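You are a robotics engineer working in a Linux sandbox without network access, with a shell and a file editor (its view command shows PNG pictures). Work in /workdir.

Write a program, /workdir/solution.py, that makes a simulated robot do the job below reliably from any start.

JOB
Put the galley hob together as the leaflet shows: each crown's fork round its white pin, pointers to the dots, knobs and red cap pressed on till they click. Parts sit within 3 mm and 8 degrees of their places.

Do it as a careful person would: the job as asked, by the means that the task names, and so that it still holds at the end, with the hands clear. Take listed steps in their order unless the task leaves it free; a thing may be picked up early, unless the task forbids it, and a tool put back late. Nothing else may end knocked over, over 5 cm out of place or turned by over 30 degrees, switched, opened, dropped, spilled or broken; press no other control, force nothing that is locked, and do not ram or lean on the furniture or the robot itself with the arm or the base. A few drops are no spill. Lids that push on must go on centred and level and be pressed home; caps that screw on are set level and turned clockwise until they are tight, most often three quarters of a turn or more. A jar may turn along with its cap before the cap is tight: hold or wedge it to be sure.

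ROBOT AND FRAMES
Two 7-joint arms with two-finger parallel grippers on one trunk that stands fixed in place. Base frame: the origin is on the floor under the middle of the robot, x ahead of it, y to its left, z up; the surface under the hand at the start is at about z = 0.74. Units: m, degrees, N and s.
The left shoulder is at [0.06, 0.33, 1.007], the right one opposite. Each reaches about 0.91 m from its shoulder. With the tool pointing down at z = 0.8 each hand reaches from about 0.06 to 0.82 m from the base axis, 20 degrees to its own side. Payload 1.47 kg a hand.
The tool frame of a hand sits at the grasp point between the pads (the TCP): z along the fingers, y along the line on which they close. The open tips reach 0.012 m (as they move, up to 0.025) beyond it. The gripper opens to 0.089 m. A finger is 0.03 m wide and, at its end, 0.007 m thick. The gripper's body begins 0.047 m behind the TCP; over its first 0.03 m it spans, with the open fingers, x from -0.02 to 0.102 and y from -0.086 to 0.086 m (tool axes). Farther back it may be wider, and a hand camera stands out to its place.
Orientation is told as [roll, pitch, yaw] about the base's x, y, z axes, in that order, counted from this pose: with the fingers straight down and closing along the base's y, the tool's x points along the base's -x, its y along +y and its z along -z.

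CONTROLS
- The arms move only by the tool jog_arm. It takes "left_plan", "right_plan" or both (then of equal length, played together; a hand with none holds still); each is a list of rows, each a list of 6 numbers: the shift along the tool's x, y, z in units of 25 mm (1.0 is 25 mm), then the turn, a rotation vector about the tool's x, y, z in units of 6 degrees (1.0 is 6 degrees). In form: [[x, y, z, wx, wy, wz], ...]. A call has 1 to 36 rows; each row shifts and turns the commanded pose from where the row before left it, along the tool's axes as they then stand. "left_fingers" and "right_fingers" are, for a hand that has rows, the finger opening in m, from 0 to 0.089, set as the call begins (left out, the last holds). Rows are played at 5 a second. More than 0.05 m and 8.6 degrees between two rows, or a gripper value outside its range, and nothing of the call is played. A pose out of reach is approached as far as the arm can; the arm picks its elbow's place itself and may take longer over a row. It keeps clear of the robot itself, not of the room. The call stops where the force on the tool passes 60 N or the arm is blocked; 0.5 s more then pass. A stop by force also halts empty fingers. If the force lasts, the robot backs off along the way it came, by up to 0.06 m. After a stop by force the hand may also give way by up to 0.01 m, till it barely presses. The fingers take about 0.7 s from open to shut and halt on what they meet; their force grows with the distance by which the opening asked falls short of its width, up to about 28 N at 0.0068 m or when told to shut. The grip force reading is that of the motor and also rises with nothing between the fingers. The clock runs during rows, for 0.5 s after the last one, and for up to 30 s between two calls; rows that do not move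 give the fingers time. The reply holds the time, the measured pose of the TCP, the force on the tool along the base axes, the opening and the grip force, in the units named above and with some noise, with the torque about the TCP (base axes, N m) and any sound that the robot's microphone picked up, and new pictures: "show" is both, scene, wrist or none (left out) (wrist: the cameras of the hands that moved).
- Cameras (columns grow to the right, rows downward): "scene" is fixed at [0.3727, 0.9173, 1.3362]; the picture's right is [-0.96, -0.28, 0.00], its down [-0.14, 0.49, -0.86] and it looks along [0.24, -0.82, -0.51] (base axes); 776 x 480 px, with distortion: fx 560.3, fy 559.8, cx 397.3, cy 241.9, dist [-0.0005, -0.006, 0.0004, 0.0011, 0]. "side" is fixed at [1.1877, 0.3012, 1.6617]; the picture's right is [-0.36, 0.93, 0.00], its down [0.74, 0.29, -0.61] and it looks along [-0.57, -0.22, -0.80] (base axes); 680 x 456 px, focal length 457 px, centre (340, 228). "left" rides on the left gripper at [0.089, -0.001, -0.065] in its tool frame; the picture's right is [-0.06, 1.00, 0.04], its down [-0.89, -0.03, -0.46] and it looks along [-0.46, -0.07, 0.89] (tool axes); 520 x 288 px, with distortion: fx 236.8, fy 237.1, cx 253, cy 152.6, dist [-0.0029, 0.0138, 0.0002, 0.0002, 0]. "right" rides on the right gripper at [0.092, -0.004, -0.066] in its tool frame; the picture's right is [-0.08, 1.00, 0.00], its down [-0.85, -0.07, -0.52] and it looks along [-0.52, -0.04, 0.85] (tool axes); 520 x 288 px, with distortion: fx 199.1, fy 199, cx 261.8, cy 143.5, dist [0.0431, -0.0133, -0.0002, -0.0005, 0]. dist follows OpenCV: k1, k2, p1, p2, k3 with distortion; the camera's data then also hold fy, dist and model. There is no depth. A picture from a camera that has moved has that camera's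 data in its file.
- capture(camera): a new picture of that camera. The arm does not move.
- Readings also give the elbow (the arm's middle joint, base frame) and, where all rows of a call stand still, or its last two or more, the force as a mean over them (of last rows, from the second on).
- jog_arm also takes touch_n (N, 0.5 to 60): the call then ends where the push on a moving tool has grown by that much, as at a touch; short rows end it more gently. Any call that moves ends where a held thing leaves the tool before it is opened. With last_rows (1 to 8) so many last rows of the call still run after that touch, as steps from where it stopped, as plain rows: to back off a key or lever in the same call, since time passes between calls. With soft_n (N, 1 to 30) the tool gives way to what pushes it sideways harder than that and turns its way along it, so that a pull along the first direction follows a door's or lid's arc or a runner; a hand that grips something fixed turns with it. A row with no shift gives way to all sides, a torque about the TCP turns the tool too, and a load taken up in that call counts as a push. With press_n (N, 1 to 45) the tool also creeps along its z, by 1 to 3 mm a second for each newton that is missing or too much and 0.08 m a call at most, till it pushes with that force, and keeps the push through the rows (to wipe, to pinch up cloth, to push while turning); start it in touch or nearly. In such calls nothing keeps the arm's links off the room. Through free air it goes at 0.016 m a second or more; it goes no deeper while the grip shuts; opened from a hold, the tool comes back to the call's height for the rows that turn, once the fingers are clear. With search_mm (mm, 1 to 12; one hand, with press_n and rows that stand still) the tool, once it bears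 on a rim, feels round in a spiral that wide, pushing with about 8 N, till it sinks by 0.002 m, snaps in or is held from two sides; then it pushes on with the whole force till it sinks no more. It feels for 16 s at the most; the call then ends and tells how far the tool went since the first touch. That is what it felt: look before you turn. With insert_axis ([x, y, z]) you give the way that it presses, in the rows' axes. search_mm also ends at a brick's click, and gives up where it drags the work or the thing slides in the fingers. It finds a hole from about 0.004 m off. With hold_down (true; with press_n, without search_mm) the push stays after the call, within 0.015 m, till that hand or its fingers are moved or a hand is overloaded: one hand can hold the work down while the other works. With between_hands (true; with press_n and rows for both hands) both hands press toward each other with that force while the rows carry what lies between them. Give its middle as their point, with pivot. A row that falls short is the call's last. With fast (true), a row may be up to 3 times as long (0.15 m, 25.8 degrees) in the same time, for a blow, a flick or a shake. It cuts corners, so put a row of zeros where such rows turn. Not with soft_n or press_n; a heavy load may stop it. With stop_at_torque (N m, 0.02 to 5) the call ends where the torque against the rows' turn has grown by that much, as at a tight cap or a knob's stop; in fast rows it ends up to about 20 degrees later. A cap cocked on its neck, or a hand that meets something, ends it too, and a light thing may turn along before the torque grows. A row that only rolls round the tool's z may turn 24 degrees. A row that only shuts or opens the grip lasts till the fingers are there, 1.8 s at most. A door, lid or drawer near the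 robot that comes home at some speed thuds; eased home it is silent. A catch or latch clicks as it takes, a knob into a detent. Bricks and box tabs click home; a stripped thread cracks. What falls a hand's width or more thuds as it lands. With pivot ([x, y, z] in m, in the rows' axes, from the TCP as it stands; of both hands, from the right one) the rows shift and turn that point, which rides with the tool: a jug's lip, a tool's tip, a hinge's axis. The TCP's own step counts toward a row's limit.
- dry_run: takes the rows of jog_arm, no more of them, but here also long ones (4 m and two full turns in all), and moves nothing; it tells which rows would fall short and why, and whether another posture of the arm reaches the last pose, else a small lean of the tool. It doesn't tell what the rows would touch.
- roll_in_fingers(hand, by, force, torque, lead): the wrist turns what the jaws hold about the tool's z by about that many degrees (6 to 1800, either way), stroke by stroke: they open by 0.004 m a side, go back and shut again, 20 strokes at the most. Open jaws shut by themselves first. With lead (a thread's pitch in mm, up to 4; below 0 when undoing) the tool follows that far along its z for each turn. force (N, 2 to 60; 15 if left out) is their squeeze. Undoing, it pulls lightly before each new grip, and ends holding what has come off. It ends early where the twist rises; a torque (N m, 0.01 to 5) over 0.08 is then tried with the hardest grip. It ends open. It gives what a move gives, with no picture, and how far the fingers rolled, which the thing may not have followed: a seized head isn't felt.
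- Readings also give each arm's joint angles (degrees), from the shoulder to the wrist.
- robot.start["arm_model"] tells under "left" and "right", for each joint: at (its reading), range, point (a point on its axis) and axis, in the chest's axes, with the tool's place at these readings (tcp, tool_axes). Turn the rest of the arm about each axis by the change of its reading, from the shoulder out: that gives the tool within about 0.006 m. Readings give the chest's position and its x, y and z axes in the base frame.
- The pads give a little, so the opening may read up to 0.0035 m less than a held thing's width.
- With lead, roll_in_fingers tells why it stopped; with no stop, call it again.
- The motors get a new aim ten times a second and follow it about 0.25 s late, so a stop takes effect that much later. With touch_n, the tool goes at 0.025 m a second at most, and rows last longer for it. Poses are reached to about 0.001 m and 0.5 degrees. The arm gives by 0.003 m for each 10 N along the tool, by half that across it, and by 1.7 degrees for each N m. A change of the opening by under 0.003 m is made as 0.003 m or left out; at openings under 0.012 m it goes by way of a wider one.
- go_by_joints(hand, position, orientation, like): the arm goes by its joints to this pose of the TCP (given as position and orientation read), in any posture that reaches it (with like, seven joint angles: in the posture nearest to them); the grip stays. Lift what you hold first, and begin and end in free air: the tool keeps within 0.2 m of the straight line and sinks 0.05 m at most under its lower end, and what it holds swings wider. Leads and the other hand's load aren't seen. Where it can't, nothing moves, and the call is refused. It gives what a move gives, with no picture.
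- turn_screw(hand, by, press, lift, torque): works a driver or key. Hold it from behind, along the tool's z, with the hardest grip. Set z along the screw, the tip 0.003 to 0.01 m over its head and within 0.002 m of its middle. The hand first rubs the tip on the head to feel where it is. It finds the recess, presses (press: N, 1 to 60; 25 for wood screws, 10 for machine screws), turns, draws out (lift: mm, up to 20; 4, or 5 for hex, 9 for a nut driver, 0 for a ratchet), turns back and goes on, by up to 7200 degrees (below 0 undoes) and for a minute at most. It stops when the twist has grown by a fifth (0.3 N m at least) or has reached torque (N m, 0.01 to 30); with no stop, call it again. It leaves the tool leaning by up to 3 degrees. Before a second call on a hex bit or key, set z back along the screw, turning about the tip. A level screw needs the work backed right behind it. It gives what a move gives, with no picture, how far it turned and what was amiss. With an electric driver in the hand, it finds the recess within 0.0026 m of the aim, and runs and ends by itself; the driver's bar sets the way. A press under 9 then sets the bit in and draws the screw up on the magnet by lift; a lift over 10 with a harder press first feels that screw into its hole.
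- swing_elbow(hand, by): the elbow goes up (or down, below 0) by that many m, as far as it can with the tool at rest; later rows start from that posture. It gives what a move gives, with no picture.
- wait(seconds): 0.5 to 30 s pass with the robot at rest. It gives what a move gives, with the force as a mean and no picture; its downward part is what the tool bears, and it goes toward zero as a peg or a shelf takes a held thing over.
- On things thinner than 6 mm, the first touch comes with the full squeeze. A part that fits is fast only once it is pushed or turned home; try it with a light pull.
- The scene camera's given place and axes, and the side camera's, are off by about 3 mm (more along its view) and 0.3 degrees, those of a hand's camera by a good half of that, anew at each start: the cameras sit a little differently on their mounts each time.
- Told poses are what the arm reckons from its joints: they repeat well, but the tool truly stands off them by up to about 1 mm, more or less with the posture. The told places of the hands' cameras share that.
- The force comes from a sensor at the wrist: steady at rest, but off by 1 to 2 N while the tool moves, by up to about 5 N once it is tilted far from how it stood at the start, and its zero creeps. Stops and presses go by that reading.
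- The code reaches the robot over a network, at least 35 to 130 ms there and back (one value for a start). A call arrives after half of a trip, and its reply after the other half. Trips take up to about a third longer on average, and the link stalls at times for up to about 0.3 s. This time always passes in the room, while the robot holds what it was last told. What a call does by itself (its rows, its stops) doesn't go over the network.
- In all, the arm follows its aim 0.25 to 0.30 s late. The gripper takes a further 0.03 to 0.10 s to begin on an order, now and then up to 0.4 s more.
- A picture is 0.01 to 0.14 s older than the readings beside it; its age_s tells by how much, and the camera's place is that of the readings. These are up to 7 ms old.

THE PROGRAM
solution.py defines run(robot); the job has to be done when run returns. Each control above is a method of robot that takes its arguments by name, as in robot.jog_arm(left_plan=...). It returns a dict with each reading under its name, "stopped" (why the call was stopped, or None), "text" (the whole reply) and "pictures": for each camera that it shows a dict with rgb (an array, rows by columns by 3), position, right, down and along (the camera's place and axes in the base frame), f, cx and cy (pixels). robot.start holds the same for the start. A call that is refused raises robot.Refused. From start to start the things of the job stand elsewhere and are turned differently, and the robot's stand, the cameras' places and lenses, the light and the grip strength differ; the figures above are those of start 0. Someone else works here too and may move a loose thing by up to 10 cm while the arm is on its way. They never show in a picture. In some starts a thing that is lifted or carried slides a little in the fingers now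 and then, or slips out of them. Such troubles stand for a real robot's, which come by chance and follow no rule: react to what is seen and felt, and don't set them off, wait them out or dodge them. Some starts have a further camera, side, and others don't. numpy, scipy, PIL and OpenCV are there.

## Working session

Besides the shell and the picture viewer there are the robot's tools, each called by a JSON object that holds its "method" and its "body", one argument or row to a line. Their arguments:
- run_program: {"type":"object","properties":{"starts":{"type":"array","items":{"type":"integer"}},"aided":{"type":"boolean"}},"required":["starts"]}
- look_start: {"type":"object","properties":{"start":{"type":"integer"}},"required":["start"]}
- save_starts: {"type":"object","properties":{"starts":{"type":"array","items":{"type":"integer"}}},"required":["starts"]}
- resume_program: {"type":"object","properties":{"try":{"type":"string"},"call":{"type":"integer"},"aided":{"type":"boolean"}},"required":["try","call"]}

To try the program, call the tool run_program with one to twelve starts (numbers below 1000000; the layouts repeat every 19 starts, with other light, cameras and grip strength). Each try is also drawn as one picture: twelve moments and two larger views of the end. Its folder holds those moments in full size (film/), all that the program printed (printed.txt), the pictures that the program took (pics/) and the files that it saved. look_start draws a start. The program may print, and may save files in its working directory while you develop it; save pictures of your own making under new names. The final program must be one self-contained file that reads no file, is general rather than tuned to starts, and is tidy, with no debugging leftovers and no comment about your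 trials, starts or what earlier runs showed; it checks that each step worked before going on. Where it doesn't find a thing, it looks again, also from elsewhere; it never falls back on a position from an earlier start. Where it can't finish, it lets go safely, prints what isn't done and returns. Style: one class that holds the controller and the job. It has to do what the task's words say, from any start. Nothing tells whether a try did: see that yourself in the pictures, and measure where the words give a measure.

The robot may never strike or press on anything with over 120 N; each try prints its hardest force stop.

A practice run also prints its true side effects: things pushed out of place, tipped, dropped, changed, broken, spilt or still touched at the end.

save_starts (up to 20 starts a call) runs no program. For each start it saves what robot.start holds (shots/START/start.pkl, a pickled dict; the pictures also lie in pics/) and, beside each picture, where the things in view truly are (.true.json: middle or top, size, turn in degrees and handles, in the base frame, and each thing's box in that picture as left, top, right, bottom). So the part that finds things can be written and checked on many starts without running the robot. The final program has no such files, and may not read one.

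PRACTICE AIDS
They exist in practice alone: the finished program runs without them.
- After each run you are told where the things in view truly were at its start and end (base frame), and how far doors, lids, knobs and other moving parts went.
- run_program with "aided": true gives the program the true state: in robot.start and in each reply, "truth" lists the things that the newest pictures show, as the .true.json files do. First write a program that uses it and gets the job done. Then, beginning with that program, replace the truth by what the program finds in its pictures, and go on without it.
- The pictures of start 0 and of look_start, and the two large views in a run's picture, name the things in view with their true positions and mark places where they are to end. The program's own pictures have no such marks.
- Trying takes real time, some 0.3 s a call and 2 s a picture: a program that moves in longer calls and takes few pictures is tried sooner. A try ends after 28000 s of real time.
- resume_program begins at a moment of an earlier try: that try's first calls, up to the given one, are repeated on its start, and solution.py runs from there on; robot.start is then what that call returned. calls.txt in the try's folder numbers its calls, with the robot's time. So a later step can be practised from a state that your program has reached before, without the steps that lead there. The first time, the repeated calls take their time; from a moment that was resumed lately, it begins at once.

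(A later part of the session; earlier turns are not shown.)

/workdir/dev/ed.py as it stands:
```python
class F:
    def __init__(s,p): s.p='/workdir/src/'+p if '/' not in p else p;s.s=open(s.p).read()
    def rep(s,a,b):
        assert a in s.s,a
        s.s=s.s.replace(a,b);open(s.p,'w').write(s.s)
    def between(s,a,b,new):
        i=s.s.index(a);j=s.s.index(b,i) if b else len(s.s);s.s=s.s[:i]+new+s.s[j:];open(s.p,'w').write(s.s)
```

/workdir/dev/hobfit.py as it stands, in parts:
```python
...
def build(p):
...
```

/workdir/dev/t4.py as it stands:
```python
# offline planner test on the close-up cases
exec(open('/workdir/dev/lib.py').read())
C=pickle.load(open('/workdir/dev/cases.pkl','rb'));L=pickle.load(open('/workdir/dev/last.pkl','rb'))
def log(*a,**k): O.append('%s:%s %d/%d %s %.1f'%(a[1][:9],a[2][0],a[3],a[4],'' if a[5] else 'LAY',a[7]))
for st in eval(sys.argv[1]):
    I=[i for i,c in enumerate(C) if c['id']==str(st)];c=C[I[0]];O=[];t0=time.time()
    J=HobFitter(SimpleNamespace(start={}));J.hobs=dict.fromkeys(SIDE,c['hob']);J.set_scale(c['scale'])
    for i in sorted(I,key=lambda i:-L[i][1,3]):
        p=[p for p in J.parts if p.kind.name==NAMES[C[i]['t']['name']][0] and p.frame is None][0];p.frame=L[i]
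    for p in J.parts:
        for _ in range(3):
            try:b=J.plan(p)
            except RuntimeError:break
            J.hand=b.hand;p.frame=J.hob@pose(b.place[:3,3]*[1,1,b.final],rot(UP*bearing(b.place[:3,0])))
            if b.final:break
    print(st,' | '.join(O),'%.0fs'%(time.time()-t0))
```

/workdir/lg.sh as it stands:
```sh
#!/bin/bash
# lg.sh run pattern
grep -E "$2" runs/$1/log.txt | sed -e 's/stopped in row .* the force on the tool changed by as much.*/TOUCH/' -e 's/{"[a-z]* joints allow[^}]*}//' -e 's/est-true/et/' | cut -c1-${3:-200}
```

{"method": "run_program", "body": {
  "starts": [0,2,3,5,33],
  "aided": true
}}

```text
start 0: the program ran to its end; ended at 1127 s after 416 calls; force stops 0; side effects: none; picture: runs/008_start0/film.png
truly, at the start (base frame, m): large burner crown middle [0.604, -0.418, 0.753], turned 31.0 degrees; large burner cap middle [0.59, -0.337, 0.753], turned -5.0 degrees; pan support middle [0.738, -0.289, 0.769], turned 172.0 degrees; small burner crown middle [0.644, 0.298, 0.757], turned -75.0 degrees; small burner cap middle [0.776, 0.455, 0.753], turned 145.0 degrees; pan support middle [0.791, 0.326, 0.769], turned 74.0 degrees; control knob middle [0.465, -0.304, 0.752], turned -154.0 degrees; control knob middle [0.581, 0.45, 0.757], turned -163.0 degrees; igniter cap middle [0.516, -0.114, 0.754], turned 1.0 degrees; hob pan middle [0.694, 0.029, 0.778], turned -95.0 degrees; hob kit board middle [0.682, 0.03, 0.743], turned -95.0 degrees; light bulb box middle [0.782, -0.568, 0.799], turned 54.0 degrees
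truly, at the end (base frame, m): large burner crown middle [0.723, 0.136, 0.799], turned -89.0 degrees; large burner cap middle [0.729, 0.136, 0.811], turned 29.0 degrees; pan support middle [0.734, -0.054, 0.81], turned -178.0 degrees; small burner crown middle [0.728, -0.054, 0.799], turned -88.0 degrees; small burner cap middle [0.733, -0.054, 0.811], turned 101.0 degrees; pan support middle [0.728, 0.136, 0.81], turned 92.0 degrees; control knob middle [0.604, -0.058, 0.801], turned -89.0 degrees; control knob middle [0.599, 0.133, 0.801], turned -89.0 degrees; igniter cap middle [0.602, 0.038, 0.797], turned 74.0 degrees
red cap: it slipped out of the fingers
NOT DONE red cap
calls 416 views 162 clock 1127.3 real 1871 cpu 44

start 2: the program ran to its end; ended at 1726 s after 579 calls; force stops 1, the hardest at 68 N; side effects: none; picture: runs/008_start2/film.png
truly, at the start (base frame, m): large burner crown middle [0.626, -0.24, 0.758], turned -104.0 degrees; large burner cap middle [0.694, -0.409, 0.753], turned -9.0 degrees; pan support middle [0.783, -0.299, 0.771], turned -82.0 degrees; small burner crown middle [0.57, 0.267, 0.758], turned -64.0 degrees; small burner cap middle [0.506, 0.413, 0.754], turned 115.0 degrees; pan support middle [0.724, 0.376, 0.771], turned 104.0 degrees; control knob middle [0.587, -0.389, 0.758], turned 40.0 degrees; control knob middle [0.501, 0.31, 0.758], turned -124.0 degrees; igniter cap middle [0.523, -0.158, 0.754], turned -114.0 degrees; hob pan middle [0.675, 0.022, 0.78], turned -84.0 degrees; hob kit board middle [0.662, 0.021, 0.744], turned -84.0 degrees
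truly, at the end (base frame, m): large burner crown middle [0.702, 0.132, 0.801], turned -83.0 degrees; large burner cap middle [0.707, 0.133, 0.814], turned 118.0 degrees; pan support middle [0.734, -0.062, 0.813], turned -82.0 degrees; small burner crown middle [0.729, -0.063, 0.801], turned -81.0 degrees; small burner cap middle [0.735, -0.062, 0.814], turned -27.0 degrees; pan support middle [0.707, 0.132, 0.813], turned 98.0 degrees; control knob middle [0.603, -0.08, 0.804], turned -83.0 degrees; control knob middle [0.575, 0.115, 0.804], turned -81.0 degrees; igniter cap middle [0.577, 0.007, 0.798], turned 112.0 degrees; wood stain tin middle [0.706, 0.591, 0.8], turned -30.0 degrees
left knob: it slipped out of the fingers
NOT DONE left knob
right knob: it did not go into its seat
NOT DONE right knob
NOT DONE red cap
calls 579 views 221 clock 1725.8 real 3063 cpu 66

start 3: the program ran to its end; ended at 982 s after 362 calls; force stops 0; side effects: none; picture: runs/008_start3/film.png
truly, at the start (base frame, m): large burner crown middle [0.573, -0.372, 0.761], turned -117.0 degrees; large burner cap middle [0.565, -0.483, 0.757], turned -7.0 degrees; pan support middle [0.724, -0.439, 0.772], turned 173.0 degrees; small burner crown middle [0.636, 0.146, 0.761], turned -77.0 degrees; small burner cap middle [0.625, 0.3, 0.757], turned 114.0 degrees; pan support middle [0.811, 0.218, 0.772], turned -13.0 degrees; control knob middle [0.466, -0.346, 0.759], turned 60.0 degrees; control knob middle [0.58, 0.205, 0.761], turned -137.0 degrees; igniter cap middle [0.476, -0.42, 0.757], turned -116.0 degrees; light bulb box middle [0.614, -0.688, 0.803], turned 100.0 degrees; hob pan middle [0.679, -0.122, 0.781], turned -97.0 degrees; hob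 kit board middle [0.667, -0.121, 0.747], turned -97.0 degrees
truly, at the end (base frame, m): large burner crown middle [0.715, -0.029, 0.801], turned -95.0 degrees; large burner cap middle [0.72, -0.03, 0.813], turned -36.0 degrees; pan support middle [0.703, -0.211, 0.812], turned -95.0 degrees; small burner crown middle [0.699, -0.211, 0.801], turned -95.0 degrees; small burner cap middle [0.704, -0.211, 0.813], turned 87.0 degrees; pan support middle [0.719, -0.03, 0.812], turned -5.0 degrees; control knob middle [0.58, -0.201, 0.803], turned -95.0 degrees; control knob middle [0.596, -0.018, 0.803], turned -95.0 degrees; igniter cap middle [0.588, -0.109, 0.799], turned -29.0 degrees; light bulb box middle [0.614, -0.688, 0.803], turned 100.0 degrees
calls 362 views 149 clock 982.4 real 1598 cpu 37

start 5: the program ran to its end; ended at 1887 s after 615 calls; force stops 0; side effects: none; picture: runs/008_start5/film.png
truly, at the start (base frame, m): large burner crown middle [0.615, -0.339, 0.757], turned -112.0 degrees; large burner cap middle [0.611, -0.504, 0.753], turned -13.0 degrees; pan support middle [0.754, -0.399, 0.77], turned 91.0 degrees; small burner crown middle [0.518, 0.07, 0.751], turned 41.0 degrees; small burner cap middle [0.588, 0.304, 0.753], turned -123.0 degrees; pan support middle [0.779, 0.2, 0.77], turned 85.0 degrees; control knob middle [0.517, -0.323, 0.758], turned -119.0 degrees; control knob middle [0.576, 0.204, 0.758], turned -132.0 degrees; igniter cap middle [0.495, -0.518, 0.748], turned 176.0 degrees; hob pan middle [0.699, -0.097, 0.78], turned -92.0 degrees; hob kit board middle [0.687, -0.096, 0.742], turned -92.0 degrees
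truly, at the end (base frame, m): large burner crown middle [0.745, 0.002, 0.802], turned -92.0 degrees; large burner cap middle [0.751, 0.002, 0.815], turned -59.0 degrees; pan support middle [0.745, -0.201, 0.814], turned 88.0 degrees; small burner crown middle [0.739, -0.201, 0.802], turned -92.0 degrees; small burner cap middle [0.746, -0.201, 0.815], turned -128.0 degrees; pan support middle [0.751, 0.002, 0.814], turned 88.0 degrees; control knob middle [0.607, -0.198, 0.806], turned -85.0 degrees; control knob middle [0.612, 0.006, 0.804], turned -92.0 degrees; igniter cap middle [0.602, -0.084, 0.799], turned 4.0 degrees
NOT DONE left knob
right knob: it did not go into its seat
right knob: it did not go into its seat
right knob: it did not go into its seat
right knob: it did not go into its seat
right knob: it did not go into its seat
NOT DONE right knob
NOT DONE red cap
calls 615 views 227 clock 1886.8 real 3687 cpu 74

start 33: the program ran to its end; ended at 1008 s after 353 calls; force stops 0; side effects: none; picture: runs/008_start33/film.png
truly, at the start (base frame, m): large burner crown middle [0.608, 0.032, 0.767], turned -103.0 degrees; large burner cap middle [0.677, -0.151, 0.757], turned -122.0 degrees; pan support middle [0.758, -0.004, 0.78], turned 100.0 degrees; small burner crown middle [0.442, 0.348, 0.762], turned -20.0 degrees; small burner cap middle [0.541, 0.629, 0.763], turned 7.0 degrees; pan support middle [0.692, 0.654, 0.777], turned -10.0 degrees; control knob middle [0.487, 0.141, 0.766], turned 162.0 degrees; control knob middle [0.495, 0.67, 0.767], turned -10.0 degrees; igniter cap middle [0.589, -0.151, 0.758], turned -177.0 degrees; light bulb box middle [0.464, 0.851, 0.808], turned -54.0 degrees
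truly, at the end (base frame, m): large burner crown middle [0.667, 0.389, 0.811], turned -84.0 degrees; large burner cap middle [0.673, 0.39, 0.824], turned -67.0 degrees; pan support middle [0.697, 0.191, 0.823], turned 97.0 degrees; small burner crown middle [0.691, 0.19, 0.811], turned -80.0 degrees; small burner cap middle [0.697, 0.191, 0.824], turned 56.0 degrees; pan support middle [0.673, 0.389, 0.823], turned 7.0 degrees; control knob middle [0.562, 0.174, 0.813], turned -83.0 degrees; control knob middle [0.538, 0.373, 0.813], turned -83.0 degrees; igniter cap middle [0.55, 0.274, 0.809], turned -150.0 degrees; light bulb box middle [0.464, 0.851, 0.808], turned -54.0 degrees
small crown: it slipped out of the fingers
large cap: it slipped out of the fingers
large cap: it slipped out of the fingers
red cap: it did not go into its seat
NOT DONE red cap
calls 353 views 155 clock 1007.9 real 1459 cpu 48
```

```bash
cd /workdir && sed -n '/plan left knob/,$p' runs/008_start0/log.txt | grep -E 'plan|touched|entry|pressed|searched|TEXT|on top|PRINT|SEATED|press_n|gripped' | cut -c1-150 | head -48; grep -h TEXT runs/008_start*/log.txt | cut -d' ' -f7- | sort | uniq -c
```

```text
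  plan left knob left 0 0 True <-0.0976 0.0953 0.0029 b0.0 t0.0> 0.30 0.30
  plan left knob left 0 0 True <-0.0976 0.0953 0.0029 b0.0 t0.0> 0.00 0.00
  gripped -0.17 [0.50 0.70 0.10]
  entry est-true [0.28 0.06 0.03] yaw -0.4 tilt 0/1
  touched [-0.60 -0.42 0.94] [0.00 0.20 0.50] est-true [0.54 0.17 -1.31] yaw -0.3 tilt 0/1
    call 174 497.9 jog_arm {'press_n': 15}  
  pressed 15 False <0.6067 0.1326 0.8248 b-5.3 t179.9> [-6.10 3.60 14.3] [-5.87 3.27 13.4]
    call 175 500.1 jog_arm {'press_n': 30}  {'heard': 'snap'}
    TEXT 175 heard: snap
  pressed 30 False <0.6071 0.1326 0.8238 b-5.4 t179.9> [-14.3 6.40 29.2] [-13.7 6.61 27.8]
    call 176 502.4 jog_arm {'press_n': 45}  
  pressed 45 False <0.6094 0.1321 0.8236 b-5.4 t179.6> [-17.7 8.50 44.8] [-17.8 8.40 42.8]
  SEATED? left knob [0.06 -0.04 -0.69] 0.12 1.18
  on top [-0.00 0.80 0.91]
    call 184 525.0 jog_arm {'press_n': 15}  
  pressed 15 False <0.6088 0.1326 0.8375 b-0.1 t179.8> [-7.60 3.50 14.6] [-7.18 3.42 13.7]
    call 185 527.2 jog_arm {'press_n': 30}  
  pressed 30 False <0.6090 0.1325 0.8374 b-0.2 t179.8> [-14.0 6.50 29.8] [-13.3 6.43 28.2]
    call 186 529.4 jog_arm {'press_n': 45}  
  pressed 45 False <0.6144 0.1309 0.8370 b-0.2 t179.5> [-13.1 6.80 44.7] [-15.1 7.24 42.2]
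  SEATED? left knob [10.5 -2.32 -0.29] 0.13 0.09
  plan left knob left 0 0 True <-0.0976 0.0953 0.0029 b0.0 t0.0> 0.00 0.00
  gripped 0.53 [0.20 0.60 0.00]
    TEXT 195 heard: pop
  entry est-true [-0.14 0.47 -0.40] yaw -0.2 tilt 0/2
  touched [-0.31 0.95 8.49] [0.40 0.50 -0.10] est-true [-0.20 -0.01 -9.09] yaw -0.2 tilt 0/2
    call 199 561.2 jog_arm {'press_n': 8, 'search_mm': 3} stopped in row 8 (left hand): it sank and bears again, or is held from two sides {'the left 
  searched [-2.11 -1.55 0.39] [-0.60 0.50 0.90] est-true [0.80 1.99 -1.09] yaw -0.2 tilt 0/1
    call 200 563.4 jog_arm {'press_n': 15}  
  pressed 15 False <0.6010 0.1305 0.8260 b-4.9 t173.2> [-8.40 3.70 15.1] [-7.63 3.33 13.4]
    call 201 565.6 jog_arm {'press_n': 30}  {'heard': 'snap'}
    TEXT 201 heard: snap
  pressed 30 False <0.6041 0.1296 0.8248 b-5.0 t172.5> [-11.5 6.10 29.8] [-11.1 5.66 26.8]
    call 202 567.9 jog_arm {'press_n': 45}  
  pressed 45 False <0.6052 0.1294 0.8248 b-5.0 t172.4> [-17.1 8.00 45.2] [-17.1 7.64 43.4]
  SEATED? left knob [2.11 -3.59 -0.19] 0.13 0.92
  plan left knob left 0 0 True <-0.0976 0.0953 0.0029 b0.0 t0.0> 0.00 0.00
  gripped 0.53 [-0.60 0.40 2.50]
    TEXT 212 heard: pop
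  entry est-true [0.21 0.81 0.23] yaw -0.1 tilt 0/1
  touched [0.86 -0.01 9.11] [-0.10 0.80 0.40] est-true [-1.01 0.33 -8.98] yaw -0.3 tilt 0/1
    call 216 616.7 jog_arm {'press_n': 8, 'search_mm': 3}  {'the left tool went since the first touch': [-0.0035, -0.0012, 0.0]}
  searched [-1.84 -1.61 9.21] [1.10 -1.80 7.60] est-true [1.99 2.33 -8.98] yaw 0.7 tilt 0/0
  entry est-true [0.58 -0.22 0.20] yaw -0.1 tilt 0/1
  touched [-0.58 0.97 8.22] [0.40 0.50 0.40] est-true [0.29 -1.24 -8.33] yaw -0.2 tilt 0/1
    call 220 626.8 jog_arm {'press_n': 8, 'search_mm': 3} stopped in row 8 (left hand): it sank and bears again, or is held from two sides {'the left 
  searched [-3.78 -1.03 -0.08] [-0.20 0.00 0.90] est-true [3.29 0.76 -0.33] yaw -0.2 tilt 0/0
    call 221 629.1 jog_arm {'press_n': 15}  
     13 heard: pop
     25 heard: snap
```

```bash
cd /workdir
sed -n '/plan small crown/,/plan small cap/p' runs/008_start33/log.txt | grep -E 'plan|touched|searched|TEXT|PRINT|SEATED|gripped|measured|spotted|in hand' | sed 's/est-true/et/' | cut -c1-140 | uniq -w 22; echo; sed -n '/plan red cap/,$p' runs/008_start33/log.txt | grep -E 'plan|touched|searched|TEXT|PRINT|SEATED|gripped|measured|spotted|in hand|held' | sed 's/est-true/et/' | cut -c1-140 | uniq -w 16 | head -24; grep -B3 -A2 -E 'pass(ed|es) 60|60 N' runs/008_start2/log.txt | cut -c1-200
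```

```text
  plan small crown left 150 0 True <0.0334 -0.1004 0.0011 b180.0 t0.0> 1.66 1.66
  measured small crown left <0.4504 0.3560 0.7554 b-96.8 t41.5> 0.66 et [0.29 0.64 0.48] yaw 13.2 tilt 41/43
  plan small crown left 135 -42 False <-0.0943 0.0502 0.0031 b-163.6 t18.0> 9.21 inf
  gripped -0.73 [0.10 0.10 -0.30]
    call 50 168.8 jog_arm {} stopped in row 3 (left hand): the held thing left the tool {'stopped in row 3 (left hand)': 'the held thing lef
PRINT small crown: it slipped out of the fingers
spotted small crown <0.4538 0.3569 0.7489 b-125.2 t0.0> 0.64 et [0.59 0.28 -0.34] yaw 0.8 tilt 0/0
  measured small crown left <0.4541 0.3569 0.7495 b-126.3 t0.0> 0.66 et [0.76 0.41 0.32] yaw -0.3 tilt 0/0
  plan small crown left 180 0 True <0.0334 -0.1004 0.0011 b180.0 t0.0> 0.32 0.32
  gripped -0.03 [0.30 0.10 -0.40]
  in hand 0.80 [-0.29 0.34 0.03 0.03 0.42 -0.02] 0.70 [-0.69 0.20 0.38 0.00 0.41 -0.51]
  touched [-0.64 -0.46 0.12] [0.40 0.40 0.20] et [0.19 0.69 0.75] yaw -4.0 tilt 0/0
  measured small crown left <0.6987 0.1917 0.7995 b-169.5 t0.0> 0.74 et [0.12 0.70 0.33] yaw -0.5 tilt 0/0
  SEATED? small crown [0.32 -0.09 -0.45] 0.04 3.53
  plan large cap right 105 -8 False <-0.0943 -0.1588 0.0000 b45.0 t0.0> 4.33 4.71
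  measured large cap right <0.6766 -0.1508 0.7490 b173.7 t0.0> 0.83 et [-0.45 0.16 -0.25] tilt 0/0
  plan large cap right 285 -8 False <-0.0943 -0.1588 0.0000 b-135.0 t0.0> 4.46 6.23
  gripped -0.82 [-0.30 0.50 0.10]
  in hand 1.01 [0.22 0.03 -0.44 -0.02 0.06 0.06] 0.91 [0.41 0.02 -0.66 0.00 0.29 0.13]
  touched [-0.26 -0.15 -0.94] [0.00 0.60 0.30] et [0.37 0.49 1.36] tilt 0/0
  plan large cap left 135 0 True <0.0334 0.1004 0.0184 b-165.0 t0.0> 0.47 0.47
  measured large cap left <0.5786 0.1183 0.7987 b90.4 t0.0> 0.70 et [0.62 0.30 0.49] tilt 0/0
  plan large cap left 210 0 True <0.0334 0.1004 0.0184 b135.0 t0.0> 0.00 0.00
  gripped -0.82 [0.60 0.30 -0.40]
    call 96 298.7 jog_arm {} stopped in row 2 (left hand): the held thing left the tool {'stopped in row 2 (left hand)': 'the held thing lef
PRINT large cap: it slipped out of the fingers
spotted large cap <0.5891 0.1239 0.7972 b61.8 t0.0> 0.94 et [0.12 -1.12 -0.99] tilt 0/0
  measured large cap left <0.5896 0.1252 0.7986 b113.0 t0.0> 0.71 et [0.57 0.15 0.41] tilt 0/0
  plan large cap left 210 0 True <0.0334 0.1004 0.0184 b135.0 t0.0> 0.00 0.00
  gripped -0.82 [0.50 0.20 -0.30]
    call 108 335.1 jog_arm {} stopped in row 3 (left hand): the held thing left the tool {'stopped in row 3 (left hand)': 'the held thing le
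PRINT large cap: it slipped out of the fingers
spotted large cap <0.5887 0.1222 0.7979 b134.9 t0.0> 0.79 et [-0.26 0.17 -0.27] tilt 0/0
  measured large cap left <0.5888 0.1219 0.7985 b113.2 t0.0> 0.72 et [-0.24 -0.08 0.24] tilt 0/0
  plan large cap left 240 0 True <0.0334 0.1004 0.0184 b105.0 t0.0> 0.06 0.06
  gripped -0.12 [0.20 0.30 -0.30]
  in hand 0.83 [-0.25 -0.10 -0.07 0.00 0.07 0.02] 0.73 [-0.32 -0.10 -0.01 -0.01 0.02 0.32]
  touched [0.03 0.24 -0.21] [0.50 0.20 0.10] et [-0.24 -0.14 1.14] tilt 0/0
  measured large cap left <0.6749 0.3910 0.8168 b121.5 t0.0> 0.72 et [-0.13 -0.02 0.62] tilt 0/0
  SEATED? large cap [0.05 -0.04 -0.49] 0.03 0
  plan small cap left 0 0 True <0.0334 -0.1004 0.0184 b-15.0 t0.0> 0.00 0.00

  plan red cap left 195 -16 True <-0.1029 0.0000 0.0031 b150.0 t0.0> 1.77 1.77
  measured red cap left <0.5893 -0.1420 0.7597 b93.1 t90.7> 0.87 et [0.78 0.83 1.56] tilt 91/90
  plan red cap right 0 90 False <-0.0943 -0.1588 0.0044 b105.0 t28.0> 19.1 inf
  measured red cap right <0.5889 -0.1420 0.7584 b-86.3 t89.9> 0.79 et [0.41 0.85 0.46] tilt 90/90
  plan red cap right 0 90 False <-0.0943 -0.1588 0.0044 b105.0 t28.0> 19.2 inf
  gripped -0.36 [-0.30 0.60 -0.10]
  in hand 0.98 [0.29 0.00 -0.29 0.00 -0.17 -0.00] 0.93 [1.77 0.03 -1.37 -0.00 -0.59 -0.03]
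    held et [0.08 0.03 0.70] tilt 28/28
  touched [0.95 -0.03 -0.79] [1.20 0.20 0.60] et [-1.34 -0.03 0.72] tilt 28/28
  plan red cap left 180 -8 True <-0.1029 0.0000 0.0031 b150.0 t0.0> 2.01 2.01
  measured red cap left <0.5840 0.1155 0.7991 b68.4 t1.1> 0.92 et [0.08 0.68 1.26] tilt 1/0
  plan red cap left 180 0 True <-0.1029 0.0000 0.0031 b165.0 t0.0> 0.43 0.43
  gripped -0.06 [0.40 0.30 -0.30]
  in hand 1.04 [0.17 -0.11 0.36 0.00 0.03 -0.01] 0.95 [-0.53 -0.19 1.17 0.00 -0.11 0.07]
    held et [0.43 0.53 0.35] tilt 0/1
  touched [-0.55 0.60 10.2] [0.50 0.30 0.20] et [0.83 -0.18 -10.0] tilt 0/1
    call 272 779.5 jog_arm {'press_n': 8, 'search_mm': 3} stopped in row 8 (left hand): it sank and bears again, or is held from two sides {
  searched [1.75 -1.10 1.10] [0.30 0.50 1.90] et [-2.17 0.82 -1.05] tilt 0/0
    TEXT 273 heard: snap
    TEXT 276 heard: pop
  measured red cap left <0.5561 0.2741 0.8035 b78.2 t1.4> 0.92 et [0.10 0.34 0.70] tilt 1/0
  SEATED? red cap [4.17 -1.02 1.52] 1.44 0
  plan red cap left 180 0 True <-0.1029 0.0000 0.0031 b165.0 t0.0> 0.00 0.00
  gripped -0.06 [1.10 0.30 0.20]
```

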